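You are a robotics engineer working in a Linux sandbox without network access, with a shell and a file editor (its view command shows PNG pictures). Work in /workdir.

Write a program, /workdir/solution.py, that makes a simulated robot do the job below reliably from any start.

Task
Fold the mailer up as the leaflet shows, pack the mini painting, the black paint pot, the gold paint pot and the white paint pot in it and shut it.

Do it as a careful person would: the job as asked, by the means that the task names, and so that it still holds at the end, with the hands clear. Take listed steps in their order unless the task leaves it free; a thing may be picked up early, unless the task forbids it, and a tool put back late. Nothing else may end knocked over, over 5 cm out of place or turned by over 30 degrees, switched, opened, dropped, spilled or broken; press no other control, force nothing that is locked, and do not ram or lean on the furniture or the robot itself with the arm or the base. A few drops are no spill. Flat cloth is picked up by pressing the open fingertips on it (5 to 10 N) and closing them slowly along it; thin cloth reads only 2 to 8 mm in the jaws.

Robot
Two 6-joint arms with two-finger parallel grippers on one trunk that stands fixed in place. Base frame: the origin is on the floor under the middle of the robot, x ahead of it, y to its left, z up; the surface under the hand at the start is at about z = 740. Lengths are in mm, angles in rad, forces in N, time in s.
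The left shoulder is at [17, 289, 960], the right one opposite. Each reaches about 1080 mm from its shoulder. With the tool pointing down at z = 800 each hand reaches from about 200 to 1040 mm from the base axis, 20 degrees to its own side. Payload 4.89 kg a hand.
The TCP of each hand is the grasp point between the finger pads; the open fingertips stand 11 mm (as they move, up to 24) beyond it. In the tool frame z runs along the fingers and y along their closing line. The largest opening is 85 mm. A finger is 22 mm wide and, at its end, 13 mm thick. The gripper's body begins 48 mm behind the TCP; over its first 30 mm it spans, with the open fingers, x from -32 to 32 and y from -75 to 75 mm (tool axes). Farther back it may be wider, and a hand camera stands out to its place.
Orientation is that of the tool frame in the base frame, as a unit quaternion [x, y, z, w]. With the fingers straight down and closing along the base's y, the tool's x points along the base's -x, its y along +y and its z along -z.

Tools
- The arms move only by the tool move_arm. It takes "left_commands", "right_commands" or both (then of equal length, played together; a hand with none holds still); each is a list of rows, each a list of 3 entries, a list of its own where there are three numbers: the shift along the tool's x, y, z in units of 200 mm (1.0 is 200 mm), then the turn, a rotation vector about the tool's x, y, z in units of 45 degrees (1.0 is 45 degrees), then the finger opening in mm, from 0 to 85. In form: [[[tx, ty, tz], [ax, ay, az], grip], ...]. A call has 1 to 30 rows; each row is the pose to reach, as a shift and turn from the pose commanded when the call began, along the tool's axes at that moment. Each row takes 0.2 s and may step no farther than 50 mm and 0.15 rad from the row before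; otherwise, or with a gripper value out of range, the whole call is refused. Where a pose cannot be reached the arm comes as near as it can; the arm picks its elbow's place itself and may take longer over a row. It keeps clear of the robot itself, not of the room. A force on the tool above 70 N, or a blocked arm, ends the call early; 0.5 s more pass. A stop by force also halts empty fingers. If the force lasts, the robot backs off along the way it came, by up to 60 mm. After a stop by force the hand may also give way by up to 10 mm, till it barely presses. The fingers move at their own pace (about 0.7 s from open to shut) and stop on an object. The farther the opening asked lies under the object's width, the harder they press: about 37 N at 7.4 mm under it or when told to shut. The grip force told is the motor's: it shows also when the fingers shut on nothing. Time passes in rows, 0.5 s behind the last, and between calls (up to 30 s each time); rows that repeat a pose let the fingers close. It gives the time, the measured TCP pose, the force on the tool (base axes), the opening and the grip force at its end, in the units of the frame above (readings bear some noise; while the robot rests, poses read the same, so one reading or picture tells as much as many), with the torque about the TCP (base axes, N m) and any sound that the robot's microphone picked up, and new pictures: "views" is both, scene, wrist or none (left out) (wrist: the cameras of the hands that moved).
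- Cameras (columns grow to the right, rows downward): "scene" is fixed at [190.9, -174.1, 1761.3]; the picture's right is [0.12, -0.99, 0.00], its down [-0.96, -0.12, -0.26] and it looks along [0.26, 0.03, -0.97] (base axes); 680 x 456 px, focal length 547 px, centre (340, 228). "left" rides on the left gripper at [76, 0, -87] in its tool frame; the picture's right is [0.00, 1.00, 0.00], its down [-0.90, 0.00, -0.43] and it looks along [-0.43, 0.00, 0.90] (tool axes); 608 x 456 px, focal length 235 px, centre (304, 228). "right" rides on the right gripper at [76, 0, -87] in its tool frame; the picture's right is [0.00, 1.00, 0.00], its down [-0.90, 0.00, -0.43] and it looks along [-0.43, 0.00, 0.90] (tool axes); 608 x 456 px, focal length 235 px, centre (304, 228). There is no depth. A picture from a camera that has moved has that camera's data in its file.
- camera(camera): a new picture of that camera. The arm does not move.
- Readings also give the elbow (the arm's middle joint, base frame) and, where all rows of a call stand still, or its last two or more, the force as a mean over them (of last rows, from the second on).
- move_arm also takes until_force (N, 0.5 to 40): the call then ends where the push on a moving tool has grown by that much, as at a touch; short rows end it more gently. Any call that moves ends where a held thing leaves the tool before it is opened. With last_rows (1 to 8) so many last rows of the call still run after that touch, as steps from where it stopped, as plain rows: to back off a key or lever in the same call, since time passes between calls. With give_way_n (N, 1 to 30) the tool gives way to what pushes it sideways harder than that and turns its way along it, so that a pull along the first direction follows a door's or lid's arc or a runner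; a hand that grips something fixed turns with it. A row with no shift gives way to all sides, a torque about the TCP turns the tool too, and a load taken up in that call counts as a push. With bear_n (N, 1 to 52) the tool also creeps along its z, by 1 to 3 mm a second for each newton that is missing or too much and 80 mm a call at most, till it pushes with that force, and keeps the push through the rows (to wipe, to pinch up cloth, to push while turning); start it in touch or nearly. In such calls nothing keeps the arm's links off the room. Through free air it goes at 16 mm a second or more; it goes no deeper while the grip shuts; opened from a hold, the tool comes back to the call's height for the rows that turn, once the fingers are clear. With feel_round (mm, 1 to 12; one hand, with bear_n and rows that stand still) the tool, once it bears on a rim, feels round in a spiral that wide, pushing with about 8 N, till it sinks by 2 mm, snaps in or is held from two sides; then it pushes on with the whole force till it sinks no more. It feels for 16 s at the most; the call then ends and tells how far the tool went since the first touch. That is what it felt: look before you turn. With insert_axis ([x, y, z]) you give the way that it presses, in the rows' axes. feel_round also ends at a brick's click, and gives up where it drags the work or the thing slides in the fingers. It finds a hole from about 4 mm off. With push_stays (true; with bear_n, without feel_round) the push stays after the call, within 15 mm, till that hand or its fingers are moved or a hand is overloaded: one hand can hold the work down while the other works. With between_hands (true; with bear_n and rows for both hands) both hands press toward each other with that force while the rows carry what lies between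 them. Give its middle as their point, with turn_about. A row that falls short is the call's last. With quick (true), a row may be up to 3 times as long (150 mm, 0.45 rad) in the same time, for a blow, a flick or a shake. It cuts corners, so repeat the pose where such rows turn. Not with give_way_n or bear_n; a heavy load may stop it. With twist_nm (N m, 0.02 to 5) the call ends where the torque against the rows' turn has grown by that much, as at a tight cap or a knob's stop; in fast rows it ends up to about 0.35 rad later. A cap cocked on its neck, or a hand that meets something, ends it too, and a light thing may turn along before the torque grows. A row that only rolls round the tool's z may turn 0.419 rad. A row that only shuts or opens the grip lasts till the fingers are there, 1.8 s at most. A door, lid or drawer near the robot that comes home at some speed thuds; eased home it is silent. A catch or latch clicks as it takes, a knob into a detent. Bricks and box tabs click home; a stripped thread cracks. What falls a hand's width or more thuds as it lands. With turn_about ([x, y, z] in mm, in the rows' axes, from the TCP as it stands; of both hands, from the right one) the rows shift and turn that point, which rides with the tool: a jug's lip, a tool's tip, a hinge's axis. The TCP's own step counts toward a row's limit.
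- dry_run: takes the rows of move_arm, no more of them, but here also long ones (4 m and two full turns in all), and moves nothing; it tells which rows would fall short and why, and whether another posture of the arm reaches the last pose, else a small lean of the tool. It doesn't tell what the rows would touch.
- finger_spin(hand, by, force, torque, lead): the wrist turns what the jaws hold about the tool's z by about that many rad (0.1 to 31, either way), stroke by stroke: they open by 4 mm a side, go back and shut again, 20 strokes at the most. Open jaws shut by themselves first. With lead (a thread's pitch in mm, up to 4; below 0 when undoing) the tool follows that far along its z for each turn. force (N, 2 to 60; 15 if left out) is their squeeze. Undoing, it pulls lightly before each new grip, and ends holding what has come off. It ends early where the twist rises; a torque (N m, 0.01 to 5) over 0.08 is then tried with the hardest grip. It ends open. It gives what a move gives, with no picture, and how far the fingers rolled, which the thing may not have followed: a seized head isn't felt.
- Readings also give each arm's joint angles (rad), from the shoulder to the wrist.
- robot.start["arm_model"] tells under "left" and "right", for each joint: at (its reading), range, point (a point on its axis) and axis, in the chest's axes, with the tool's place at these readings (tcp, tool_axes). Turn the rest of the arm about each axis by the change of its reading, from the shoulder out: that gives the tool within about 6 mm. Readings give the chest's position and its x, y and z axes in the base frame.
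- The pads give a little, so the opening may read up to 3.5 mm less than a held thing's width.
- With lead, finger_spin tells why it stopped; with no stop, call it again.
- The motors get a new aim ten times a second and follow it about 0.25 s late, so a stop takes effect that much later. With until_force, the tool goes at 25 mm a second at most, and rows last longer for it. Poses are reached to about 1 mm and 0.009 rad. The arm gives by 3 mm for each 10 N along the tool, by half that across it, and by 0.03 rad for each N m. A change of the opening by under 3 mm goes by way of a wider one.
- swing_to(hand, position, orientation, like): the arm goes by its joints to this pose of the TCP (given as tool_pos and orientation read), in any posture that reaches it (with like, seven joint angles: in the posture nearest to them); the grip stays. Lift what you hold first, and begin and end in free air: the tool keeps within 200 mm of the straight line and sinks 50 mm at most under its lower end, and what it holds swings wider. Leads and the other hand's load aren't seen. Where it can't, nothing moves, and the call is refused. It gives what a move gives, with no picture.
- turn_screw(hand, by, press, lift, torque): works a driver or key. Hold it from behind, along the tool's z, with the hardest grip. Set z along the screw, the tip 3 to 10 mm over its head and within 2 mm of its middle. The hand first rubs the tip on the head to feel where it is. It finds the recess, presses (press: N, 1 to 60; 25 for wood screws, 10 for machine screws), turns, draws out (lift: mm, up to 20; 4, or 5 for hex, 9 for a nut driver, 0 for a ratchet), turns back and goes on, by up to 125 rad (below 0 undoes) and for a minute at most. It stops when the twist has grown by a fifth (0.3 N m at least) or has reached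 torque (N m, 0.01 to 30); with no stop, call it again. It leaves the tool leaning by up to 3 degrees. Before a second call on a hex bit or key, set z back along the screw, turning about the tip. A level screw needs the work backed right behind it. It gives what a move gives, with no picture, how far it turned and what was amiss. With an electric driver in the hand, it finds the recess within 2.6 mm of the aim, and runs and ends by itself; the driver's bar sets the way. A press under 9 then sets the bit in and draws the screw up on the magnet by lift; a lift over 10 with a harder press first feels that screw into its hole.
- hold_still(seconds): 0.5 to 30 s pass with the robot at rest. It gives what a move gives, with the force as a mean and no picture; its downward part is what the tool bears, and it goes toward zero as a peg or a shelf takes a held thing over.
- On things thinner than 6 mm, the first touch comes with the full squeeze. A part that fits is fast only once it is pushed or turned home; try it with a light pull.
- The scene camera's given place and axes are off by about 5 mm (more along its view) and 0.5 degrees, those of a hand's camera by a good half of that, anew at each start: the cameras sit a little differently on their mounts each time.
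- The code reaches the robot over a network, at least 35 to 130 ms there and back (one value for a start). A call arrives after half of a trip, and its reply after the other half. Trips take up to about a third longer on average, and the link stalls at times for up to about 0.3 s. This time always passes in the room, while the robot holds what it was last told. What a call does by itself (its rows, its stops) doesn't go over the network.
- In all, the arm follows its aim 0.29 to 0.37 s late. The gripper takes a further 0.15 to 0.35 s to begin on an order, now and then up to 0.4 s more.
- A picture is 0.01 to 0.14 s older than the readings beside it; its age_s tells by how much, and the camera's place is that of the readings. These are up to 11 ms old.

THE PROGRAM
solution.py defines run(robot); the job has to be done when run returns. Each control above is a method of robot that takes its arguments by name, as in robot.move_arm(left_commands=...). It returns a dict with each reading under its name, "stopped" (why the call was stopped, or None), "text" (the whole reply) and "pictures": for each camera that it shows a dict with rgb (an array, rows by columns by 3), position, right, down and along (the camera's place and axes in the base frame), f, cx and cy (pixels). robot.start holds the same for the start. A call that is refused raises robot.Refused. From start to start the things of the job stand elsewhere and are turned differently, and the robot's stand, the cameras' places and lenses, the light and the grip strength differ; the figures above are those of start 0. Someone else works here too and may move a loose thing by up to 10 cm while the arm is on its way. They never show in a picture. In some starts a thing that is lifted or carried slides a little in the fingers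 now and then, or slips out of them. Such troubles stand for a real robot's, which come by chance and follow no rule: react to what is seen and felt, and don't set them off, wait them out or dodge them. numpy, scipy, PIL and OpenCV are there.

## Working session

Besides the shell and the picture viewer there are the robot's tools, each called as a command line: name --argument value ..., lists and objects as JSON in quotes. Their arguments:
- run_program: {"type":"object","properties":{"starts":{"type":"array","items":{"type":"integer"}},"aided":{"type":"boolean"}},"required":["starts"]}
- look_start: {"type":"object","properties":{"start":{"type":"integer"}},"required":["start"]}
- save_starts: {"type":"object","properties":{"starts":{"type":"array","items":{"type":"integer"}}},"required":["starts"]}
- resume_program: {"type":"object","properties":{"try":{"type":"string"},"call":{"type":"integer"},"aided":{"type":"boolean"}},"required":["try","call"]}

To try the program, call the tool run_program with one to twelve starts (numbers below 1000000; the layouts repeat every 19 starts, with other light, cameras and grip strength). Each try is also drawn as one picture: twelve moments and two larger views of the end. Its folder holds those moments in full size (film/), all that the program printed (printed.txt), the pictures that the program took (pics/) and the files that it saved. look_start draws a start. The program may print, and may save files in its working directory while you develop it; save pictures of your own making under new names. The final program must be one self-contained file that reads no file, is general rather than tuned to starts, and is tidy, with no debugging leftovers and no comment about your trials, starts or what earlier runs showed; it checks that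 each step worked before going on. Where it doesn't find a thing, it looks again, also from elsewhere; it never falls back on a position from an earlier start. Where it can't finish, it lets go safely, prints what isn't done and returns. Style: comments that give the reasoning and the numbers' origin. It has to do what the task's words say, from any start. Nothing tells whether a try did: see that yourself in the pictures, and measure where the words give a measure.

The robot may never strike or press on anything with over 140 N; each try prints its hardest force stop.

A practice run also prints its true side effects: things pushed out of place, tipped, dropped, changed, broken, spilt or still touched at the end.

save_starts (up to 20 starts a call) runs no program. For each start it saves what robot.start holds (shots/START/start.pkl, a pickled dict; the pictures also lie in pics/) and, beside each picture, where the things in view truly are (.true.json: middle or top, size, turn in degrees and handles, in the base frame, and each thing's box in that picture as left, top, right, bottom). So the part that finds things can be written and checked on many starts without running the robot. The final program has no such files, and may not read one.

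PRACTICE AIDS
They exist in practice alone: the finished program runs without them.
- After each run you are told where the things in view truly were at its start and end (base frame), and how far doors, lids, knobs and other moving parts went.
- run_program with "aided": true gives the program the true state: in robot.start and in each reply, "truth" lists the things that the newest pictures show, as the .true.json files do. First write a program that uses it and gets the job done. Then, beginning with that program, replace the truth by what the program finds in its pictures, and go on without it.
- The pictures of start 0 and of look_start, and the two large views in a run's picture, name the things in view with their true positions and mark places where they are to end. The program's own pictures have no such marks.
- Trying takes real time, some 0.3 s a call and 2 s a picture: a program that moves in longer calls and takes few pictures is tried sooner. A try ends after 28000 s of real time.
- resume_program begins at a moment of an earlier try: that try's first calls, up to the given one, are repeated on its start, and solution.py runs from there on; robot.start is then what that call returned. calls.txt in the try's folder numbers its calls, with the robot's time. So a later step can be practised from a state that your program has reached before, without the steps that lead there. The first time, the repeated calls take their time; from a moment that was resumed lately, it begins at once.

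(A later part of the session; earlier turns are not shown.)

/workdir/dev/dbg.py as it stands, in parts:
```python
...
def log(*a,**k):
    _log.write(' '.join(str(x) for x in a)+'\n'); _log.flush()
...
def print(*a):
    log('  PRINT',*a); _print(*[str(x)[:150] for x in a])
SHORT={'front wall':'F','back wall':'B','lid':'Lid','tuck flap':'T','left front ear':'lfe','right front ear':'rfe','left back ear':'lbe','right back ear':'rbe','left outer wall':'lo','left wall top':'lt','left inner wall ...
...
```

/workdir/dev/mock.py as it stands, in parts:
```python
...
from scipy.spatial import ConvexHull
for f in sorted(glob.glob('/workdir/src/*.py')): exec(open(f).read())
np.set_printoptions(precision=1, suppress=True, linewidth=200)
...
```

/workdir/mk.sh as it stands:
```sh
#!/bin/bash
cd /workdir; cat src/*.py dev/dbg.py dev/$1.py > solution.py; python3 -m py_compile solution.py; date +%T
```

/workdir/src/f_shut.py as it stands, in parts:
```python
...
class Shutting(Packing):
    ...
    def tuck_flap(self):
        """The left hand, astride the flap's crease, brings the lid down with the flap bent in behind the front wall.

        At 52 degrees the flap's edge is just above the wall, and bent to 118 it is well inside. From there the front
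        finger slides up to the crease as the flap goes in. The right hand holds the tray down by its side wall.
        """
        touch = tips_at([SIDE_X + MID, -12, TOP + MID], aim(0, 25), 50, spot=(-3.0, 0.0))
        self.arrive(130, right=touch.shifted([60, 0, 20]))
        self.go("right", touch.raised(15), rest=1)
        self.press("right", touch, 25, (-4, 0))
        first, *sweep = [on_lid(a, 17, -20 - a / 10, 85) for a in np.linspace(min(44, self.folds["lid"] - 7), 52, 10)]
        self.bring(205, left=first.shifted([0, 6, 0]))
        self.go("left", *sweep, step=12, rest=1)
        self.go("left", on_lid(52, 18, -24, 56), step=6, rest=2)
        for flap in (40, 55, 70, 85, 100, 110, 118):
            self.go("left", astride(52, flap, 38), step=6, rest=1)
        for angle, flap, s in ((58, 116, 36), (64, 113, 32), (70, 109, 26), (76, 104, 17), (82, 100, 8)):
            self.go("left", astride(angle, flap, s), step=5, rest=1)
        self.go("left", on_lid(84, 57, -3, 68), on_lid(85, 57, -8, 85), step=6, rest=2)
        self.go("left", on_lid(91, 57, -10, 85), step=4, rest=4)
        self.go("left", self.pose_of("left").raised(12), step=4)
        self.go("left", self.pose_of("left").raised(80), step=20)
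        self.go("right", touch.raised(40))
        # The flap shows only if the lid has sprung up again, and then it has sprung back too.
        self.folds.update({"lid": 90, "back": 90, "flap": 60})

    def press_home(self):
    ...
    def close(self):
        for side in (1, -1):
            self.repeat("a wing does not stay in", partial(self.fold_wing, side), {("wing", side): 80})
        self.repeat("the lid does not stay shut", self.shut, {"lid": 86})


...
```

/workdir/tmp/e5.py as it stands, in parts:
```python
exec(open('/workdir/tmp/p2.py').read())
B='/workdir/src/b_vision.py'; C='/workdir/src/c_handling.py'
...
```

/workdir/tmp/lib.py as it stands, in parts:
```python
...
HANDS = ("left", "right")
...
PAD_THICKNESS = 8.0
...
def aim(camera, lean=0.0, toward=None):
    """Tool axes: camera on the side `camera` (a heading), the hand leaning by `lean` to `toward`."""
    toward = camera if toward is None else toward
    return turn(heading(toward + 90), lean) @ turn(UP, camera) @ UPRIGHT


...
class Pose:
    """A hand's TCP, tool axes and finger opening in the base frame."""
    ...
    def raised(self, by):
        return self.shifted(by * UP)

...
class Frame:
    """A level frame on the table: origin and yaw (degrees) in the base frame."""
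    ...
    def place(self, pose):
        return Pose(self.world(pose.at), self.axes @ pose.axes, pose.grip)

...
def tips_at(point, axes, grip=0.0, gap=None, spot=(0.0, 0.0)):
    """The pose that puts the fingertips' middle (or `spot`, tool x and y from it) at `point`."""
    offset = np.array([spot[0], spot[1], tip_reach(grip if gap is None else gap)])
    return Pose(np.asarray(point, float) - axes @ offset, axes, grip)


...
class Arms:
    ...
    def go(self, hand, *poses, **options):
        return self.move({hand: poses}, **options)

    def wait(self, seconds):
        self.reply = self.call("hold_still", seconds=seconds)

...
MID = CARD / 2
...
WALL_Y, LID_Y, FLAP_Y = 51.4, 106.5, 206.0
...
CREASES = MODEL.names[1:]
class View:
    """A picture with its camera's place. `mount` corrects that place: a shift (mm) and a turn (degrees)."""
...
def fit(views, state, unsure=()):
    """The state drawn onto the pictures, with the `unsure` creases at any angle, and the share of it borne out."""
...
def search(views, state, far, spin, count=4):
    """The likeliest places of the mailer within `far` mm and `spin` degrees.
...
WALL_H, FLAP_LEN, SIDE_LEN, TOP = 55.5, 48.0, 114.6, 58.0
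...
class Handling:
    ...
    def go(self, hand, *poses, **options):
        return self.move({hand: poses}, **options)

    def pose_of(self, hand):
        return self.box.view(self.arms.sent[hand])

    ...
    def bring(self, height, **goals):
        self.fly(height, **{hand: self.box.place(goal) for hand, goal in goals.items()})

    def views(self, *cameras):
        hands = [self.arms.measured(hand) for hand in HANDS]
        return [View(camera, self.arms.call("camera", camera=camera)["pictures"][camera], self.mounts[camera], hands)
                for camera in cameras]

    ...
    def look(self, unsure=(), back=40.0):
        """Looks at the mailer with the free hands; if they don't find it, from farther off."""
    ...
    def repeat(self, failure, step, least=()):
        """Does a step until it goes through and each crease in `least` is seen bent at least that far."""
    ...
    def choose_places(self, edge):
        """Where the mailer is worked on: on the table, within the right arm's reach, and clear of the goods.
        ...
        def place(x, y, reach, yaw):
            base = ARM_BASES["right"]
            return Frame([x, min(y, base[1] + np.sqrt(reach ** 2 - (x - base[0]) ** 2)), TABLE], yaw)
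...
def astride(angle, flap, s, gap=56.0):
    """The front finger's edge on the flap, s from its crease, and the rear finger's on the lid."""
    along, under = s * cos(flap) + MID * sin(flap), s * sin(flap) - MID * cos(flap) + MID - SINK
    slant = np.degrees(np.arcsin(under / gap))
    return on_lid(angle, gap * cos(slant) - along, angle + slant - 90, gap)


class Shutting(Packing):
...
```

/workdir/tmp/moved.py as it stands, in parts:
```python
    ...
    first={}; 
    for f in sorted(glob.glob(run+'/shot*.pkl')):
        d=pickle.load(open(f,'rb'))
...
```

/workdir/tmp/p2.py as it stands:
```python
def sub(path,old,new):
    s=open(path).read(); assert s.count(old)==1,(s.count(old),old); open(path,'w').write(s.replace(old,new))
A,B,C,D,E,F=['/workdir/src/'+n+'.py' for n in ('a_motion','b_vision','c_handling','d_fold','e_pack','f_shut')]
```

```bash
cd /workdir && grep -h "tuck_flap" runs/06[2-8]*/log.txt runs/05[0-9]*/log.txt 2>/dev/null | grep -o " F=[0-9]*" | sort | uniq -c; for d in runs/06[0-8]_start*; do f=$d/log.txt; [ -f $f ] && echo -n "$(basename $d):$(grep -o ' F=[0-9]*' $f | tr -d ' ' | tail -3 | tr '\n' ',') "; done; echo; sed -n 420,426p runs/068_start160/log.txt
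```

```text
      1  F=83
      1  F=87
     21  F=89
      1  F=90
061_start109:F=88, 062_start109:F=88, 063_start109:F=88,F=90, 064_start109:F=88,F=90, 065_start109:F=88,F=90, 066_start109:F=88,F=91, 067_start148:F=89,F=91,F=89, 067_start149:F=82,F=87,F=89, 067_start150:F=86,F=89,F=90, 067_start151:F=89,F=91,F=89, 067_start152:F=89,F=91,F=89, 067_start153:F=89,F=86,F=89, 067_start154:F=89,F=91,F=89, 067_start155:F=84,F=88,F=90, 067_start156:F=78,F=82,F=89, 067_start157:F=81,F=89,F=90, 067_start158:F=86,F=88,F=86, 067_start159:F=85,F=88,F=90, 068_start113:F=89,F=91,F=89, 068_start135:F=81,F=86,F=89, 068_start158:F=82,F=86,F=89, 068_start160:F=89,F=90,F=83, 068_start161:F=80,F=85,F=89, 068_start162:F=79,F=83,F=89, 068_start163:F=80,F=84,F=89, 068_start164:F=81,F=88,F=90, 
821s #415 tuck_flap:1643 Lid=55 T=114 | l[-10 -10  78] g56.9 F[-1 -3  6]
822s #416 tuck_flap:1643 Lid=59 T=112 | l[-10 -13  74] g56.9 F[ 0 -1  8]
   STOP 417 stopped in row 2 (left hand): the held thing left the tool; the commanded pose is now the measured o
825s #418 tuck_flap:1643 F=83 Lid=65 T=120 blac@[-43  28  15]-117t0 | l[-11 -12  71] g52.3 F[ 0  6 10]
   STOP 419 stopped in row 2 (left hand): the held thing left the tool; the commanded pose is now the measured o
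828s #420 tuck_flap:1643 Lid=75 T=97 mail@[508 346 741]-90t0 mini@[-38 -18  11]178t0 blac@[-42  29  15]-117t0 gold@[18 28 15]-103t0 whit@[ 37 -19  15]-103t0 | l[-10 -17  66] g57.3 F[-3  0  6]
   STOP 421 stopped in row 2 (left hand): the held thing left the tool; the commanded pose is now the measured o
```

```bash
cd /workdir && sed -n 1,260p src/b_vision.py
```

```text
# ----------------------------------------------------------------------------------------------------------------------
# Seeing. The mailer's sizes are measured on pictures of the flat sheet, the card's thickness in the fingers.

TABLE = 740.0
CARD = 2.8
MID = CARD / 2
# The creases of the flat sheet, from the middle of the floor.
WALL_Y, LID_Y, FLAP_Y = 51.4, 106.5, 206.0
WING_X, EAR_X, SIDE_X, TOP_X, INNER_X = 79.5, 87.2, 90.6, 145.8, 152.6
# A folded crease is round, so its rim shows half way from the crease's line to the card's outside.
RIM = MID / 2


def cut_out():
    """The flat mailer's panels: name -> (parent, a point of the crease, the crease's axis, outline)."""
    def whole(half):
        return half + [(-x, y) for x, y in half[::-1]]
    notch = [(10.5 * sin(a), 10.5 * cos(a) - 106.3) for a in (15, 45, 70, 90)]
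    corner = [(53 + 22 * cos(a), 233.3 + 22 * sin(a)) for a in (0, 30, 60, 90)]
    panels = {"floor": (None, None, None, whole([(SIDE_X, -WALL_Y), (SIDE_X, WALL_Y)])),
              "front": ("floor", (0, -WALL_Y), (-1, 0), whole(notch + [(EAR_X, -106.3), (EAR_X, -WALL_Y)])),
              "back": ("floor", (0, WALL_Y), (1, 0), whole([(EAR_X, WALL_Y), (EAR_X, LID_Y)])),
              "lid": ("back", (0, LID_Y), (1, 0), whole([(WING_X, LID_Y), (WING_X, FLAP_Y)])),
              "flap": ("lid", (0, FLAP_Y), (1, 0), whole([(75, FLAP_Y)] + corner))}
    ear = [(EAR_X, 54.7), (132, 54.7), (135, 58), (135, 88.8), (110, 103), (EAR_X, 104.5)]
    halves = {"front ear": ("front", EAR_X, [(x, -y) for x, y in ear[::-1]]),
              "back ear": ("back", EAR_X, ear),
              "outer": ("floor", SIDE_X, [(SIDE_X, -52.7), (TOP_X, -52.7), (TOP_X, 52.7), (SIDE_X, 52.7)]),
              "top": ("outer", TOP_X, [(TOP_X, -49), (INNER_X, -49), (INNER_X, 49), (TOP_X, 49)]),
              "inner": ("top", INNER_X, [(INNER_X, -49), (205.5, -45.7), (205.5, -9), (208.5, -8), (208.5, 8),
                                         (205.5, 9), (205.5, 45.7), (INNER_X, 49)]),
              "wing": ("lid", WING_X, [(WING_X, 110), (90, 112), (100, 118.5), (110, 129), (118, 140),
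                                       (125.5, 152), (125.5, 184), (WING_X, 200)])}
    for side in (1, -1):
        for name, (parent, crease, outline) in halves.items():
            panels[name, side] = (parent if parent in panels else (parent, side), (side * crease, 0), (0, -side),
                                  [(side * x, y) for x, y in outline[::side]])
    return panels


class Model:
    """The mailer as hinged panels, with points every 5 mm along the panels' edges."""
    # The chart is a map of the flat sheet, 1 mm to a cell, that tells which panel lies where.
    CORNER = np.array([-215.0, -115.0])

    def __init__(self):
        self.panels = cut_out()
        self.names = list(self.panels)
        self.parent = np.array([self.names.index(panel[0] or "floor") for panel in self.panels.values()])
        self.chart = np.full((380, 430), -1, np.int32)
        rows = []
        for index, (*_, outline) in enumerate(self.panels.values()):
            outline = np.array(outline, float)
            cv2.fillPoly(self.chart, [np.rint(outline - self.CORNER).astype(np.int32)], index)
            for first, second in zip(outline, np.roll(outline, -1, 0)):
                length = np.linalg.norm(second - first)
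                count = max(1, round(length / 5))
                rows += [[index, *(first + (second - first) * (k + 0.5) / count), *((second - first) / length)]
                         for k in range(count)]
        rows = np.array(rows)
        owner, outward = rows[:, 0].astype(int), rows[:, [4, 3]] * [1, -1]
        beyond = self.panel_at(rows[:, 1:3] + 2 * outward)
        hinged = (beyond >= 0) & ((self.parent[beyond] == owner) | (self.parent[owner] == beyond))
        # A crease shows only as the rim of a face that looks up: the side walls' tops and the shut lid.
        rim = hinged & np.isin(owner, [self.names.index(name) for name in ("lid", ("top", 1), ("top", -1))])
        keep = ~hinged | rim
        self.owner, self.rim = owner[keep], rim[keep]
        self.flat = np.c_[rows[:, 1:3] + RIM * outward * rim[:, None], np.zeros(len(rows))][keep]
        self.outward = np.c_[outward, np.zeros(len(rows))][keep]

    def panel_at(self, points):
        column, row = np.rint(np.nan_to_num(points - self.CORNER).clip(0, [429, 379])).astype(int).T
        return self.chart[row, column]

    def of(self, *names):
        """Which of the edge points belong to these panels."""
        return np.isin(self.owner, [self.names.index(name) for name in names])

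    def family(self, name):
        """Which of the edge points move with this crease."""
        members = {self.names.index(name)}
        for index, parent in enumerate(self.parent):
            if index and parent in members:
                members.add(index)
        return np.isin(self.owner, list(members))

    def shape(self, state):
        """Each panel's turn and shift from the flat chart to the base frame. State: x, y, yaw and the creases."""
        turns, shifts = [turn(UP, state[2])], [np.array([state[0], state[1], TABLE + MID])]
        for angle, parent, (_, point, axis, _) in zip(state[3:], self.parent[1:], list(self.panels.values())[1:]):
            fold, point = turn([*axis, 0], angle), np.array([*point, 0.0])
            turns.append(turns[parent] @ fold)
            shifts.append(shifts[parent] + turns[parent] @ (point - fold @ point))
        return np.array(turns), np.array(shifts)

    def points(self, shape, faces):
        """The edge points on the inner (1) or outer (-1) face."""
        turns, shifts = shape
        return np.einsum("nij,nj->ni", turns[self.owner], self.flat + np.outer(faces, UP) * MID) + shifts[self.owner]

    def seen_from(self, state, eye):
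        """For each edge point: its face to the eye, place and normal, if it shows, and if its panel stands up."""
        turns, shifts = shape = self.shape(state)
        own = turns[self.owner]
        faces = np.sign(np.einsum("ni,ni->n", own[:, :, 2], eye - shifts[self.owner]))
        points = self.points(shape, faces)
        outward = np.einsum("nij,nj->ni", own, self.outward)
        normal = np.cross(points - eye, np.cross(own[:, :, 2], outward))
        normal *= (np.sign(np.einsum("ni,ni->n", normal, outward)) / np.linalg.norm(normal, axis=1))[:, None]
        shows = ~self.rim | (own[:, 2, 2] < -0.9)
        # What lies tight against other card shows no edge: the ears and inner wall of a rolled side, a tucked flap.
        for side in (1, -1):
            if state[3 + CREASES.index(("inner", side))] > 60:
                shows &= ~self.of(("inner", side), ("front ear", side), ("back ear", side))
        if state[3 + CREASES.index("lid")] > 70:
            shows &= ~self.of("flap")
        for index, (panel_turn, shift) in enumerate(zip(turns, shifts)):
            start, end = (eye - shift) @ panel_turn, (points - shift) @ panel_turn
            crosses = (start[2] * end[:, 2] < 0) & (self.owner != index)
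            share = start[2] / np.where(crosses, start[2] - end[:, 2], 1.0)
            shows &= ~(crosses & (self.panel_at((start + share[:, None] * (end - start))[:, :2]) == index))
        return faces, points, normal, shows, np.abs(own[:, 2, 2]) < 0.8


MODEL = Model()
CREASES = MODEL.names[1:]


class View:
    """A picture with its camera's place. `mount` corrects that place: a shift (mm) and a turn (degrees)."""

    def __init__(self, camera, picture, mount, hands):
        self.camera, self.picture, self.rgb = camera, picture, np.asarray(picture["rgb"], np.float32)
        self.remount(mount)
        grey = cv2.GaussianBlur(self.rgb.mean(axis=2), (0, 0), 0.7)
        # Steps are taken in the logarithm, which light and exposure do not change.
        self.level = np.log(grey + 10)
        self.white = np.percentile(grey, 85)
        # The grippers and arms are black, a third as bright as the table at most; lit fingers are masked by their pose.
        dark = cv2.erode((grey < 0.36 * self.white).astype(np.uint8), np.ones((5, 5)))
        for hand, side in product(hands, (1, -1)):
            corners = product((-PAD_HALF_WIDTH, PAD_HALF_WIDTH), side * (hand.grip / 2 + np.array([0, 8])), (-45, 0))
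            finger = hand.tip + np.array(list(corners)) @ hand.axes.T
            if np.all((finger - self.eye) @ self.axes[2] > 20):
                cv2.fillConvexPoly(dark, cv2.convexHull(self.pixels(finger).astype(np.int32)), 1)
        self.free = 1 - cv2.dilate(dark, np.ones((13, 13))).astype(np.float32)
        # Red over blue, less the camera's colour cast, which the grey table gives.
        warmth = np.log((self.rgb[..., 0] + 10) / (self.rgb[..., 2] + 10))
        self.warmth = warmth - np.percentile(warmth[grey > 0.5 * self.white], 20)

    def remount(self, mount):
        axes = np.array([self.picture[key] for key in ("right", "down", "along")], float)
        self.eye = np.array(self.picture["position"], float) + mount[:3] @ axes
        self.axes = Rotation.from_rotvec(np.radians(mount[3:])).as_matrix() @ axes

    def pixels(self, points):
        ray = (points - self.eye) @ self.axes.T
        centre = np.array([self.picture["cx"], self.picture["cy"]]) - 0.5
        return centre + self.picture["f"] * ray[..., :2] / np.maximum(ray[..., 2:], 1e-3)

    @staticmethod
    def sample(image, pixels):
        pixels = np.clip(pixels, -99, 9999).astype(np.float32)
        return cv2.remap(image, pixels[..., 0], pixels[..., 1], cv2.INTER_LINEAR)

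    def usable(self, pixels):
        """Which pixels are in the picture and not on a gripper, which is black."""
        inside = np.all((pixels > 5) & (pixels < np.array(self.level.shape[::-1]) - 6), axis=-1)
        return inside & (self.sample(self.free, pixels[None])[0] > 0.5)

    def steps(self, pixels, normals, reach, shaded):
        """Where along each normal (px) the picture turns darker, and how clearly (0 to 1).

        The white card is brighter than what lies behind it, except for a `shaded` panel, where the other way counts
        a little too. A step of 1.2 % is the pictures' grain; one of 4 % is clear.
        """
        offsets = np.arange(-reach - 1, reach + 1.01, 0.5)
        middle, along = pixels[:, None] + offsets[:, None] * normals[:, None], normals[:, None, ::-1] * [1, -1]
        profile = np.mean([self.sample(self.level, middle + k * along) for k in (-1.2, 0, 1.2)], axis=0)
        drop, offsets = profile[:, :-2] - profile[:, 2:], offsets[1:-1]
        drop = np.where(shaded[:, None], np.maximum(drop, -0.6 * drop), drop)
        before, peak, after = drop[:, :-2], drop[:, 1:-1], drop[:, 2:]
        clarity = np.clip((peak - 0.012) / 0.03, 0, 1) * (peak >= before) * (peak > after)
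        merit = (clarity + clarity * np.minimum(peak, 0.15) * 5) * np.exp(-0.5 * (offsets[1:-1] / reach) ** 2)
        best = np.arange(len(pixels)), merit.argmax(axis=1)
        bend = np.maximum(2 * peak[best] - before[best] - after[best], 1e-6)
        return offsets[1:-1][best[1]] + np.clip(0.25 * (after[best] - before[best]) / bend, -0.3, 0.3), clarity[best]

    def edges(self, state, reach):
        """The model's edge points that show, with their faces, normals, pixels, and the steps found near them."""
        faces, points, normals, shows, standing = MODEL.seen_from(state, self.eye)
        pixels = self.pixels(points)
        normals = (normals @ self.axes.T)[:, :2]
        normals /= np.linalg.norm(normals, axis=1, keepdims=True) + 1e-9
        offsets, clarity = self.steps(pixels, normals, reach, standing)
        return shows & self.usable(pixels), faces, normals, pixels, offsets, clarity

    def plan(self, image, middle, half, height, step):
        """The picture as seen from above on the level plane at `height`: rows along x, columns along y."""
        axis = np.arange(-half, half + step / 2, step)
        grid = np.stack(np.meshgrid(middle[0] + axis, middle[1] + axis, [height], indexing="ij"), -1)[:, :, 0]
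        return self.sample(image, self.pixels(grid))


def agreement(views, state, which=True, reach=1.5):
    """How many of the model's edge points show, and how many of them lie on a step in the pictures."""
    shown = found = 0.0
    for view in views:
        shows, *_, clarity = view.edges(state, reach)
        shown, found = shown + np.sum(shows & which), found + clarity[shows & which].sum()
    return shown, found


def refine(views, state, slack, reaches=(7, 5, 3, 2, 2), mounts=None):
    """Draws the model onto the steps (Gauss-Newton). `slack` is how far each figure may stray from its first value.

    With `mounts`, the cameras' corrections are fitted too, and changed in place.
    """
    cameras, size = list(mounts or ()), len(state)
    first = np.r_[state, np.zeros(6 * len(cameras))]
    # A hand camera sits about 3 mm and 0.3 degrees off its given place.
    slack = np.r_[slack, np.tile([3, 3, 3, 0.3, 0.3, 0.3], len(cameras))]
    values = np.concatenate([state] + [mounts[camera] for camera in cameras])

    def apply(values):
        for k, camera in enumerate(cameras):
            mounts[camera] = values[size + 6 * k:size + 6 * k + 6]
        for view in views if cameras else ():
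            view.remount(mounts[view.camera])
        return MODEL.shape(values[:size])
    for reach in reaches:
        apply(values)
        found = [view.edges(values[:size], reach) for view in views]
        errors = np.concatenate([offsets[shows] for shows, *_, offsets, _ in found])
        weights = np.concatenate([clarity[shows] for shows, *_, clarity in found]) / (1 + (3 * errors / reach) ** 2)
        slopes = []
        for change in np.eye(len(values)) * 0.05:
            shape = apply(values + change)
            slopes.append(np.concatenate([
                np.sum((view.pixels(MODEL.points(shape, faces)) - pixels) * normals, axis=1)[shows] / 0.05
                for view, (shows, faces, normals, pixels, *_) in zip(views, found)]))
        slopes = np.array(slopes)
        values = values + np.linalg.solve(slopes * weights @ slopes.T + np.diag(slack ** -2.0),
                                          slopes @ (weights * errors) + (first - values) / slack ** 2)
    apply(values)
    return values[:size]


def bent(state, crease, angle):
    state = state.copy()
    state[3 + CREASES.index(crease)] = angle
    return state


def scan(views, state, crease):
    """The state with the crease at the angle that the pictures support best."""
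    angles, moving = np.arange(-16, 116, 2), MODEL.family(crease)
    # Each edge point counts for or against; a bonus of two points settles a tie in favour of what is expected.
```

```bash
cd /workdir && cat dev/margins.py; cat tmp/show.py; sed -n 120,160p dev/dbg.py
```

```text
import sys,re,glob,collections
for d in sorted(glob.glob(f'/workdir/runs/{sys.argv[1]}_start*')):
    L=open(d+'/log.txt').read().splitlines()
    steps=collections.Counter(l.split('STEP ')[1] for l in L if ' STEP ' in l)
    extra={k:v for k,v in steps.items() if v>(2 if k=='carry' else 1)}
    shares=[(max(eval(re.search(r'(True|False) (\[[^\]]*\])',l).group(2)) or [1]),l.split()[2]) for l in L if l.startswith('  SEE') and 'calibrated' not in l]
    F=max((max(abs(int(x)) for x in m.split()),l.split()[2]) for l in L for m in re.findall(r' F\[([-\d ]+)\]',l))
    mer={}
    for i,l in enumerate(L):
        if l.startswith('  SPOT') and 'none' not in l and 'overlook' not in l:
            m=next(x for x in L[i::-1] if 'MERIT' in x and x.split()[3]!='14').split(); k=l.split()[3][:2]; mer[k]=min(mer.get(k,(9,)),(float(m[-1]),m[1]))
    none=[l.split()[2]+':'+l.split()[3] for l in L if l.startswith('  SPOT') and 'none' in l and 'overlook' not in l]
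    goods=' '.join((re.findall(g+r'@(\[[^\]]*\])[-\d]*(t\d+)','\n'.join(L)) or [('','')])[-1][0].replace('  ',' ')+(re.findall(g+r'@\[[^\]]*\][-\d]*(t\d+)','\n'.join(L)) or [''])[-1].replace('t0','') for g in ('mini','blac','gold','whit'))
    print(d.split('start')[-1],extra or '',min(shares),F,' '.join(f'{k}{v[0]}{v[1][0]}' for k,v in mer.items()),none or '',goods)
    for l in L:
        if re.search('WRONG|OFF|REFUSED|PRINT',l) and 'overlook' not in l and 'is folded' not in l: print('     ',l.strip()[:150])
import sys,pickle,cv2,numpy as np
ims=[]
for a in sys.argv[2:]:
    run,n,cam=a.split(':'); d=pickle.load(open(f'/workdir/runs/{run}/shot{int(n):03d}.pkl','rb')); ims.append(cv2.imdecode(d['pics'][cam]['png'],1))
cv2.imwrite(sys.argv[1],np.hstack(ims))
def _init(self,robot):
    spy=Spy(robot); spy.job=self; _init0(self,spy)
Shutting.__init__=_init
_attempt0=Handling.attempt
def _attempt(self,step):
    f=getattr(step,'func',step); a=[getattr(x,'name',x) for x in getattr(step,'args',()) if not isinstance(x,(Frame,Fallen))]
    log('  STEP',f.__name__,*[str(x)[:4] for x in a]); return _attempt0(self,step)
Handling.attempt=_attempt
_match0=Good.match
def _match(self,view,frame,far,*a):
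    r=_match0(self,view,frame,far,*a)
    if far!=4: log(f'   MERIT {self.name[:4]} {view.camera} {far} {r[0]:.2f}')
    return r
Good.match=_match
_ffind0=Fallen.find
def _ffind(self,views,places):
    r=_ffind0(self,views,places); log(f'   FMERIT {self.width}x{self.height} {r:.2f}'); return r
Fallen.find=_ffind
_ff0=Packing.find_fallen
def _ff(self,good):
    f=_ff0(self,good); spy=self.robot; s=f"  FALLEN {spy.shots} {good.name[:4]} "+('none' if f is None else f"{f.width}x{f.height} {self.box.local(f.frame.origin)} {wrap(f.frame.yaw-self.box.yaw,180):.0f}")
    if good.name in spy.T: t=spy.T[good.name]; s+=f" true{self.box.local(t['centre'])} {wrap(t['yaw']-self.box.yaw):.0f} t{t['tilt']}"
    log(s); return f
Packing.find_fallen=_ff
```

```bash
cd /workdir && cat > tmp/fr.py <<'EOF'
import glob,pickle,sys,re
import numpy as np, cv2
src=''.join(open(f).read() for f in sorted(glob.glob('/workdir/src/*.py')))
exec(src)
def load(p):
    d=pickle.load(open(p,'rb')); hands=[Pose(*d['hands'][h]) for h in HANDS]; V=[]
    for c,p_ in d['pics'].items():
        p_=dict(p_); p_['rgb']=cv2.imdecode(p_['png'],1)[...,::-1]; V.append(View(c,p_,d['mounts'][c],hands))
    st=np.r_[d['box'][0][:2],d['box'][1],[d['folds'][c] for c in CREASES]]
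    return d,V,st
for run in sorted(glob.glob('/workdir/runs/06[78]_start*')):
    L=open(run+'/log.txt').read()
    tr=re.findall(r' F=(\d+)',L)[-1]
    out=[]
    for p in sorted(glob.glob(run+'/shot*.pkl'))[-4:]:
        d,V,st=load(p)
        if d['folds']['lid']<80: continue
        s,share=fit(V,st,['front'])
        out.append(f"{s[3+CREASES.index('front')]:.0f}")
    print(run[-12:],tr,out)
EOF
python3 tmp/fr.py; python3 tmp/show.py tmp/a.png 068_start160:70:left 068_start160:70:right
```

```text
067_start148 89 ['81', '87', '82']
067_start149 89 ['84', '89', '84']
067_start150 90 ['81', '87', '81']
067_start151 89 ['82', '86', '82']
067_start152 89 ['84', '86', '82']
067_start153 89 ['84', '87', '81']
067_start154 89 ['84', '86', '83']
067_start155 90 ['81', '86', '81']
067_start156 89 ['81', '89', '81']
067_start157 90 ['82', '87', '82']
067_start158 86 []
067_start159 90 ['81', '87', '81']
068_start113 89 ['82', '86', '74', '82']
068_start135 89 ['89', '86', '70', '81']
068_start158 89 ['82', '86', '74', '85']
068_start160 83 ['81', '81', '84', '80']
068_start161 89 ['81', '87', '72', '82']
068_start162 89 ['82', '86', '71', '81']
068_start163 89 ['84', '87', '70', '84']
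068_start164 90 ['89', '86', '71', '84']
```

View /workdir/tmp/a.png

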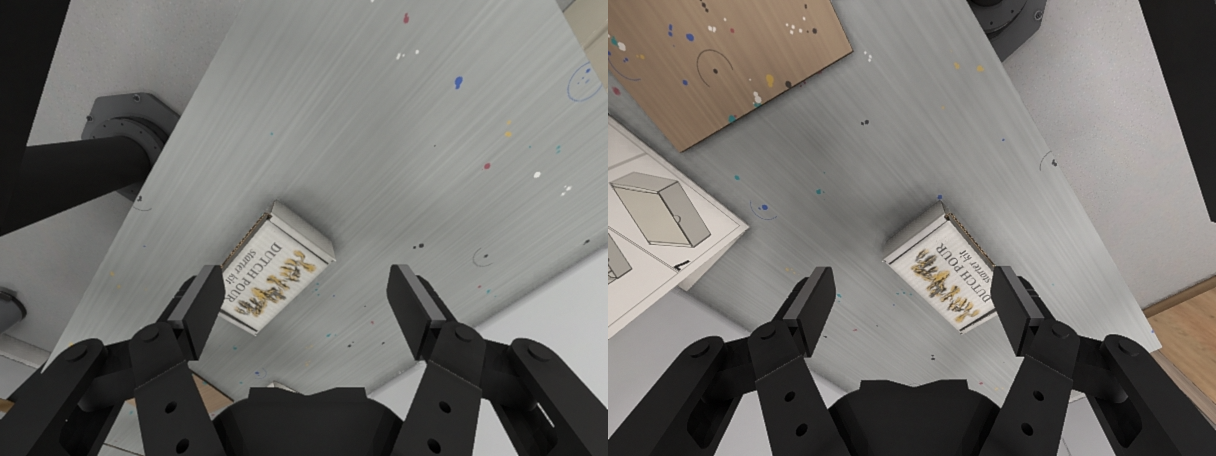

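```bash
cd /workdir && cat > tmp/mk160.py <<'EOF'
import pickle,re,sys
run='068_start160'
d=pickle.load(open(f'/workdir/runs/{run}/shot066.pkl','rb')); edge=float(re.search(r'EDGE (\S+)',open(f'/workdir/runs/{run}/log.txt').read()).group(1))
print(d['tag'],d['box'])
d=pickle.load(open(f'/workdir/runs/{run}/shot065.pkl','rb'))
print(d['tag'],d['box'])
body=open('/workdir/tmp/body.py').read()
open('/workdir/dev/r2.py','w').write(f'''
def run(robot):
    job=Shutting(robot); job.mounts={{k:np.array(v) for k,v in { {k:v.tolist() for k,v in d['mounts'].items()} }.items()}}
    job.box=Frame({d['box'][0].tolist()},{float(d['box'][1])}); job.folds={ {k:float(v) for k,v in d['folds'].items()} }; job.choose_places({edge})
    job.arms.clicks=2; self=job
    def peek(tag):
        V=job.views('scene','left','right'); T=job.robot.T
        log('PEEK',tag,job.robot.shots,{{v:round(T['mailer '+k]['now'],1) for k,v in SHORT.items() if 'mailer '+k in T}},T.get('mailer',{{}}).get('centre'),T.get('mailer',{{}}).get('tilt'))
'''+''.join('    '+l+'\n' for l in body.splitlines()))
EOF
cat > tmp/body.py <<'EOF'
peek('at call')
job.arms.sent['left']=job.box.place(astride(64,113,32))
for k in (1,2,3,4):
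    f=k/4
    job.go('left',astride(64+6*f,113-4*f,32-6*f),step=5); peek(f)
for angle, flap, s in ((76, 104, 17), (82, 100, 8)):
    job.go("left", astride(angle, flap, s), step=5, rest=1); peek(angle)
EOF
python3 tmp/mk160.py; ./mk.sh r2; sed -n 404,410p runs/068_start160/log.txt | cut -c1-200
```

```text
look<_look (array([504.57804158, 342.88962625, 740.        ]), -89.6488679915328)
in_place<_in (array([504.57804158, 342.88962625, 740.        ]), -89.6488679915328)
23:05:38
  SEE 65 glance<tuck_flap True [0.92]  err[-0.4  0.9] 0.4 rt:93/83 lt:98/84 
792s #400 arrive:840  | r[155 -13  78] g50.0
793s #401 tuck_flap:1634  | r[ 95 -12  73] g50.0
795s #402 press:851  | r[ 94 -12  56] g50.8 F[ 1 -1  9]
797s #403 press:858 rbe=91 ro=90 | r[ 95 -11  55] g52.2 F[ 4 -2 21]
799s #404 press:858 mail@[506 344 741]-90t0 mini@[-38 -19  11]178t0 blac@[-42  28  15]-117t0 gold@[18 28 15]-103t0 | r[ 93 -11  54] g51.8 F[ 6 -1 24]
802s #405 tuck_flap:1637 whit@[ 37 -19  15]-103t0 | l[ -9  25 153] g85.0
```

resume_program --try "068_start160" --call 416 --aided true

```text
start 160: the program ran to its end; ended at 835 s after 27 calls; force stops 0; side effects: mailer lid is still touched; mailer flap is still touched; mailer right side is still touched; mailer right roll is still touched; kit white was dropped, not set down; picture: runs/069_start160/film.png
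truly, at the start (base frame, mm): mailer middle [447.0, 303.0, 741.0], turned -114.0 degrees; mini painting middle [492.0, -113.0, 754.0], turned -102.0 degrees; mailer inside top [450.0, 302.0, 743.0], turned -114.0 degrees; black paint pot middle [460.0, -5.0, 758.0], turned -114.0 degrees; gold paint pot middle [535.0, -26.0, 758.0], turned -105.0 degrees; white paint pot middle [610.0, -47.0, 758.0], turned -96.0 degrees; small goods board middle [523.0, -75.0, 743.0], turned -106.0 degrees; mailer left back ear middle [562.0, 372.0, 741.0], turned to 0.0 degrees (shut 90.0, open 0.0); mailer left lid wing middle [631.0, 331.0, 741.0], turned to 0.0 degrees (shut 90.0, open 0.0); mailer back wall middle [519.0, 271.0, 741.0], turned to -0.0 degrees (shut 90.0, open 0.0); mailer leaflet middle [795.0, -105.0, 873.0], turned -90.0 degrees; mailer left outer wall middle [495.0, 412.0, 741.0], turned to -0.0 degrees (shut 90.0, open 0.0); mailer lid middle [590.0, 240.0, 741.0], turned to -0.0 degrees (shut 90.0, open 0.0); mailer left wall top middle [507.0, 440.0, 741.0], turned to -0.0 degrees (shut 90.0, open 0.0); mailer left inner wall middle [519.0, 467.0, 741.0], turned to -0.0 degrees (shut 90.0, open 0.0); mailer tuck flap middle [657.0, 210.0, 741.0], turned to -0.0 degrees (shut 90.0, open 0.0)
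truly, at the end (base frame, mm): mailer middle [505.0, 343.0, 741.0], turned -90.0 degrees; white paint pot middle [473.0, 197.0, 752.0], turned -164.0 degrees; mailer right wall top middle [505.0, 256.0, 797.0], turned to 82.6 degrees (shut 90.0, open 0.0); mailer lid middle [507.0, 343.0, 810.0], turned to 72.9 degrees (shut 90.0, open 0.0); mailer right lid wing middle [501.0, 264.0, 791.0], turned to 92.6 degrees (shut 90.0, open 0.0); mailer tuck flap middle [459.0, 342.0, 799.0], turned to 106.1 degrees (shut 90.0, open 0.0); mailer right outer wall middle [505.0, 252.0, 769.0], turned to 90.5 degrees (shut 90.0, open 0.0); mailer front wall middle [453.0, 342.0, 769.0], turned to 89.6 degrees (shut 90.0, open 0.0); mailer left lid wing middle [500.0, 421.0, 791.0], turned to 91.9 degrees (shut 90.0, open 0.0); mailer left wall top middle [504.0, 430.0, 797.0], turned to 82.1 degrees (shut 90.0, open 0.0); mailer back wall middle [555.0, 343.0, 769.0], turned to 91.4 degrees (shut 90.0, open 0.0); mailer left inner wall middle [504.0, 426.0, 771.0], turned to 97.0 degrees (shut 90.0, open 0.0); mailer left outer wall middle [504.0, 434.0, 769.0], turned to 89.5 degrees (shut 90.0, open 0.0); small goods board middle [523.0, -75.0, 743.0], turned -106.0 degrees
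truly, parts that move: mailer left back ear turns from 90 (shut) to 0 (open) degrees: 0 at the start, -27.8 to 164.3 on the way, 89.4 at the end; mailer left lid wing turns from 90 (shut) to 0 (open) degrees: 0 at the start, 0 to 157 on the way, 91.9 at the end; mailer back wall turns from 90 (shut) to 0 (open) degrees: -0 at the start, -0 to 148.2 on the way, 91.4 at the end; mailer left outer wall turns from 90 (shut) to 0 (open) degrees: -0 at the start, -0.2 to 90.8 on the way, 89.5 at the end; mailer lid turns from 90 (shut) to 0 (open) degrees: -0 at the start, -0.5 to 72.9 on the way, 72.9 at the end; mailer left wall top turns from 90 (shut) to 0 (open) degrees: -0 at the start, -0 to 92.4 on the way, 82.1 at the end; mailer left inner wall turns from 90 (shut) to 0 (open) degrees: -0 at the start, -0 to 104.5 on the way, 97 at the end; mailer tuck flap turns from 90 (shut) to 0 (open) degrees: -0 at the start, -0 to 115.7 on the way, 106.1 at the end
```

```bash
cd /workdir && cat runs/069_start160/log.txt | cut -c1-230; grep -n "whit@\|PRINT" runs/068_start160/log.txt | cut -c1-170 | tail -14
```

```text
PEEK at call 1 {'F': 89.6, 'B': 91.4, 'Lid': 61.7, 'T': 114.5, 'rbe': 91.1, 'lo': 89.5, 'lt': 82.1, 'li': 97.0, 'ro': 90.5, 'rt': 82.6, 'ri': 96.6, 'lw': 91.9, 'rw': 92.6} [505.0, 342.0, 741.0] 0
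827s #4 run:1847 F=90 B=91 Lid=62 T=114 lo=90 lt=82 li=97 ro=90 rt=83 lw=92 rw=93 mail@[505 342 741]-90t0 whit@[145 -32  12]-164t0 | l[-10 -12  72] g57.0 F[1 2 5]
PEEK 0.25 2 {'F': 89.6, 'B': 91.4, 'Lid': 61.9, 'T': 114.5, 'lo': 89.5, 'lt': 82.1, 'li': 97.0, 'ro': 90.5, 'rt': 82.6, 'lw': 91.9, 'rw': 92.6} [505.0, 342.0, 741.0] 0
828s #8 run:1847  | l[-10 -13  71] g57.6 F[0 3 6]
PEEK 0.5 3 {'F': 89.6, 'B': 91.4, 'Lid': 62.5, 'T': 113.9, 'lo': 89.5, 'lt': 82.1, 'li': 97.0, 'ro': 90.5, 'rt': 82.6, 'lw': 91.9, 'rw': 92.6} [505.0, 342.0, 741.0] 0
829s #12 run:1847  | l[-10 -13  71] g57.6 F[0 4 7]
PEEK 0.75 4 {'F': 89.6, 'B': 91.4, 'Lid': 63.4, 'T': 113.7, 'lo': 89.5, 'lt': 82.1, 'li': 97.0, 'ro': 90.5, 'rt': 82.6, 'lw': 91.9, 'rw': 92.6} [505.0, 342.0, 741.0] 0
830s #16 run:1847 Lid=65 | l[-10 -14  69] g57.6 F[-1  5  6]
PEEK 1.0 5 {'F': 89.6, 'B': 91.4, 'Lid': 65.4, 'T': 113.0, 'lo': 89.5, 'lt': 82.1, 'li': 97.0, 'ro': 90.5, 'rt': 82.6, 'lw': 91.9, 'rw': 92.6} [505.0, 342.0, 741.0] 0
832s #20 run:1849 Lid=70 T=110 | l[-10 -16  68] g57.8 F[1 6 7]
PEEK 76 6 {'F': 89.6, 'B': 91.4, 'Lid': 69.9, 'T': 110.1, 'lo': 89.5, 'lt': 82.1, 'li': 97.0, 'ro': 90.5, 'rt': 82.6, 'lw': 91.9, 'rw': 92.6} [505.0, 343.0, 741.0] 0
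834s #24 run:1849 Lid=73 T=106 | l[-10 -18  67] g58.2 F[-1  3 14]
PEEK 82 7 {'F': 89.6, 'B': 91.4, 'Lid': 72.9, 'T': 106.1, 'lo': 89.5, 'lt': 82.1, 'li': 97.0, 'ro': 90.5, 'rt': 82.6, 'lw': 91.9, 'rw': 92.6} [505.0, 343.0, 741.0] 0
1:4s #1 survey:908 mail@[447 303 741]-114t0 mini@[ 492 -113  754]-102t0 blac@[460  -5 758]-114t0 gold@[535 -26 758]-105t0 whit@[610 -47 758]-96t0 | l[520 340 289] g85.4 |
317:641s #312 grasp:1402 whit@[387 106  18]-96t0 | r[389 106  20] g39.0
319:643s #313 put_in:1460 whit@[386 106  18]-99t0 | r[282  46  53] g0.0
320:  PRINT Setback: stopped in row 8 (right hand): the held thing left the tool; the commanded pose is now the measured one.
336:665s #327 put_in:1460 whit@[188  -9  55]-99t14 | r[189 -11  57] g38.9
338:668s #330 put_in:1463 whit@[ 37 -18  87]-99t14 | r[ 39 -19  90] g38.9
339:670s #331 put_in:1464 whit@[ 37 -18  45]-99t14 | r[ 38 -19  48] g38.9
340:672s #332 put_in:1465 whit@[ 37 -18  18]-100t9 | r[ 38 -19  21] g38.9
342:674s #334 put_in:1472 mini@[-38 -18  11]178t0 whit@[ 37 -18  15]-103t0 | r[ 38 -20  21] g43.6
410:802s #405 tuck_flap:1637 whit@[ 37 -19  15]-103t0 | l[ -9  25 153] g85.0
425:828s #420 tuck_flap:1643 Lid=75 T=97 mail@[508 346 741]-90t0 mini@[-38 -18  11]178t0 blac@[-42  29  15]-117t0 gold@[18 28 15]-103t0 whit@[ 37 -19  15]-103t0 | l[-10 -
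449:  PRINT The mailer is folded, packed and shut.
```

```bash
cd /workdir && cat runs/068_start161/printed.txt; cp -r src old/src_before_front; python3 - <<'EOF'
exec(open('/workdir/tmp/p2.py').read())
sub('/workdir/src/f_shut.py','''        self.go("left", self.pose_of("left").raised(80), step=20)
        self.go("right", touch.raised(40))
        # The flap shows only if the lid has sprung up again, and then it has sprung back too.
        self.folds.update({"lid": 90, "back": 90, "flap": 60})
''','''        self.go("left", self.pose_of("left").raised(40), step=20)
        self.square_front()
        self.go("right", touch.raised(40))
        # The flap shows only if the lid has sprung up again, and then it has sprung back too.
        self.folds.update({"lid": 90, "back": 90, "flap": 60})

    def square_front(self):
        """Pushes the front wall home, beside its thumb notch: only friction holds it, and the flap bears on it."""
        def at(off, z):
            return tips_at([25, -WALL_Y - MID - PAD_THICKNESS - off, z], aim(180))
        self.go("left", at(22, 110), at(22, TOP - 10), step=25, rest=1)
        self.go("left", at(-3, TOP - 10), step=5, until_force=10)
        self.go("left", at(22, TOP - 10), at(22, 140), step=25)
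''')
EOF
sed -i "s/run='068_start160'/run=sys.argv[1]/" tmp/mk160.py
cat > tmp/body.py <<'EOF'
peek('at call')
def inner(y,z): return tips_at([-20,y,z],aim(-90,15))
job.bring(205,left=inner(-110,110)); job.go('left',inner(-75,75),inner(-30,75),inner(-30,48),step=20,rest=1)
job.go('left',inner(-47,48),step=3,rest=2); peek('pulled')
job.go('left',inner(-30,48),inner(-30,75),inner(-110,110),step=20); peek('let go')
job.go('right',job.pose_of('right').raised(40))
_sq=job.square_front
def sq():
    peek('before'); _sq(); peek('after')
job.square_front=sq
job.look(['lid']); job.repeat("the lid does not stay shut", job.shut, {"lid": 86}); job.arms.wait(20); peek('end')
EOF
python3 tmp/mk160.py 068_start161; ./mk.sh r2; sed -n 406,412p runs/068_start161/log.txt | cut -c1-150
```

```text
Setback: the fingers landed on something beside the mini painting.
The mailer is folded, packed and shut.
look<_look (array([508.00325655, 330.94131548, 740.        ]), -91.54171082979428)
in_place<_in (array([508.00325655, 330.94131548, 740.        ]), -91.54171082979428)
23:24:19
  SEE 65 glance<tuck_flap True [0.91]  err[ 0.  -1.1] 0.3 rt:99/87 lt:103/83 
811s #398 arrive:840  | r[153 -11  78] g50.3
812s #399 tuck_flap:1634  | r[ 94 -12  72] g50.3
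814s #400 press:851  | r[ 93 -12  55] g50.3 F[ 1 -1  9]
816s #401 press:858 rbe=91 | r[ 92 -11  55] g51.9 F[ 5 -4 23]
818s #402 press:858 blac@[-41  28  15]-126t0 | r[ 92 -12  55] g51.4 F[ 5 -2 26]
821s #403 tuck_flap:1637  | l[-10  24 152] g84.9
```

resume_program --try "068_start161" --call 402 --aided true

```text
start 161: the program ran to its end; ended at 929 s after 73 calls; force stops 0; side effects: none; picture: runs/070_start161/film.png
truly, at the start (base frame, mm): mailer middle [458.0, 197.0, 741.0], turned -91.0 degrees; mini painting middle [491.0, -204.0, 754.0], turned -130.0 degrees; mailer inside top [462.0, 197.0, 743.0], turned -91.0 degrees; black paint pot middle [514.0, -94.0, 758.0], turned -142.0 degrees; gold paint pot middle [570.0, -148.0, 758.0], turned -133.0 degrees; white paint pot middle [626.0, -202.0, 758.0], turned -124.0 degrees; mailer lid middle [614.0, 195.0, 741.0], turned to -0.0 degrees (shut 90.0, open 0.0); mailer left lid wing middle [616.0, 295.0, 741.0], turned to 0.0 degrees (shut 90.0, open 0.0); mailer back wall middle [537.0, 196.0, 741.0], turned to -0.0 degrees (shut 90.0, open 0.0); mailer left back ear middle [537.0, 306.0, 741.0], turned to 0.0 degrees (shut 90.0, open 0.0); mailer tuck flap middle [688.0, 194.0, 741.0], turned to -0.0 degrees (shut 90.0, open 0.0); mailer right lid wing middle [613.0, 96.0, 741.0], turned to 0.0 degrees (shut 90.0, open 0.0); mailer left outer wall middle [459.0, 316.0, 741.0], turned to -0.0 degrees (shut 90.0, open 0.0); mailer right back ear middle [534.0, 87.0, 741.0], turned to 0.0 degrees (shut 90.0, open 0.0); mailer left wall top middle [460.0, 347.0, 741.0], turned to -0.0 degrees (shut 90.0, open 0.0); mailer left inner wall middle [460.0, 377.0, 741.0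], turned to -0.0 degrees (shut 90.0, open 0.0)
truly, at the end (base frame, mm): mailer left wall top middle [507.0, 422.0, 797.0], turned to 82.7 degrees (shut 90.0, open 0.0); mailer right wall top middle [507.0, 246.0, 797.0], turned to 88.2 degrees (shut 90.0, open 0.0); mailer left lid wing middle [510.0, 413.0, 774.0], turned to 91.8 degrees (shut 90.0, open 0.0); mailer left outer wall middle [507.0, 425.0, 769.0], turned to 89.5 degrees (shut 90.0, open 0.0); mailer left inner wall middle [507.0, 418.0, 771.0], turned to 96.5 degrees (shut 90.0, open 0.0); mailer right lid wing middle [510.0, 255.0, 774.0], turned to 92.2 degrees (shut 90.0, open 0.0); mailer right outer wall middle [507.0, 243.0, 769.0], turned to 89.5 degrees (shut 90.0, open 0.0); mailer right inner wall middle [507.0, 250.0, 770.0], turned to 91.1 degrees (shut 90.0, open 0.0); mailer lid middle [510.0, 334.0, 794.0], turned to 93.4 degrees (shut 90.0, open 0.0); mailer front wall middle [456.0, 334.0, 769.0], turned to 91.4 degrees (shut 90.0, open 0.0); mailer back wall middle [559.0, 334.0, 769.0], turned to 89.2 degrees (shut 90.0, open 0.0); small goods board middle [537.0, -186.0, 743.0], turned -134.0 degrees
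truly, parts that move: mailer lid turns from 90 (shut) to 0 (open) degrees: -0 at the start, -0 to 93.4 on the way, 93.4 at the end; mailer left lid wing turns from 90 (shut) to 0 (open) degrees: 0 at the start, 0 to 156.3 on the way, 91.8 at the end; mailer back wall turns from 90 (shut) to 0 (open) degrees: -0 at the start, -0 to 148.7 on the way, 89.2 at the end; mailer left back ear turns from 90 (shut) to 0 (open) degrees: 0 at the start, -29.5 to 163.9 on the way, 89.4 at the end; mailer tuck flap turns from 90 (shut) to 0 (open) degrees: -0 at the start, -0 to 119.9 on the way, 85.9 at the end; mailer right lid wing turns from 90 (shut) to 0 (open) degrees: 0 at the start, 0 to 156.9 on the way, 92.2 at the end; mailer left outer wall turns from 90 (shut) to 0 (open) degrees: -0 at the start, -0.2 to 90.8 on the way, 89.5 at the end; mailer right back ear turns from 90 (shut) to 0 (open) degrees: 0 at the start, -13 to 163.8 on the way, 91.1 at the end
```

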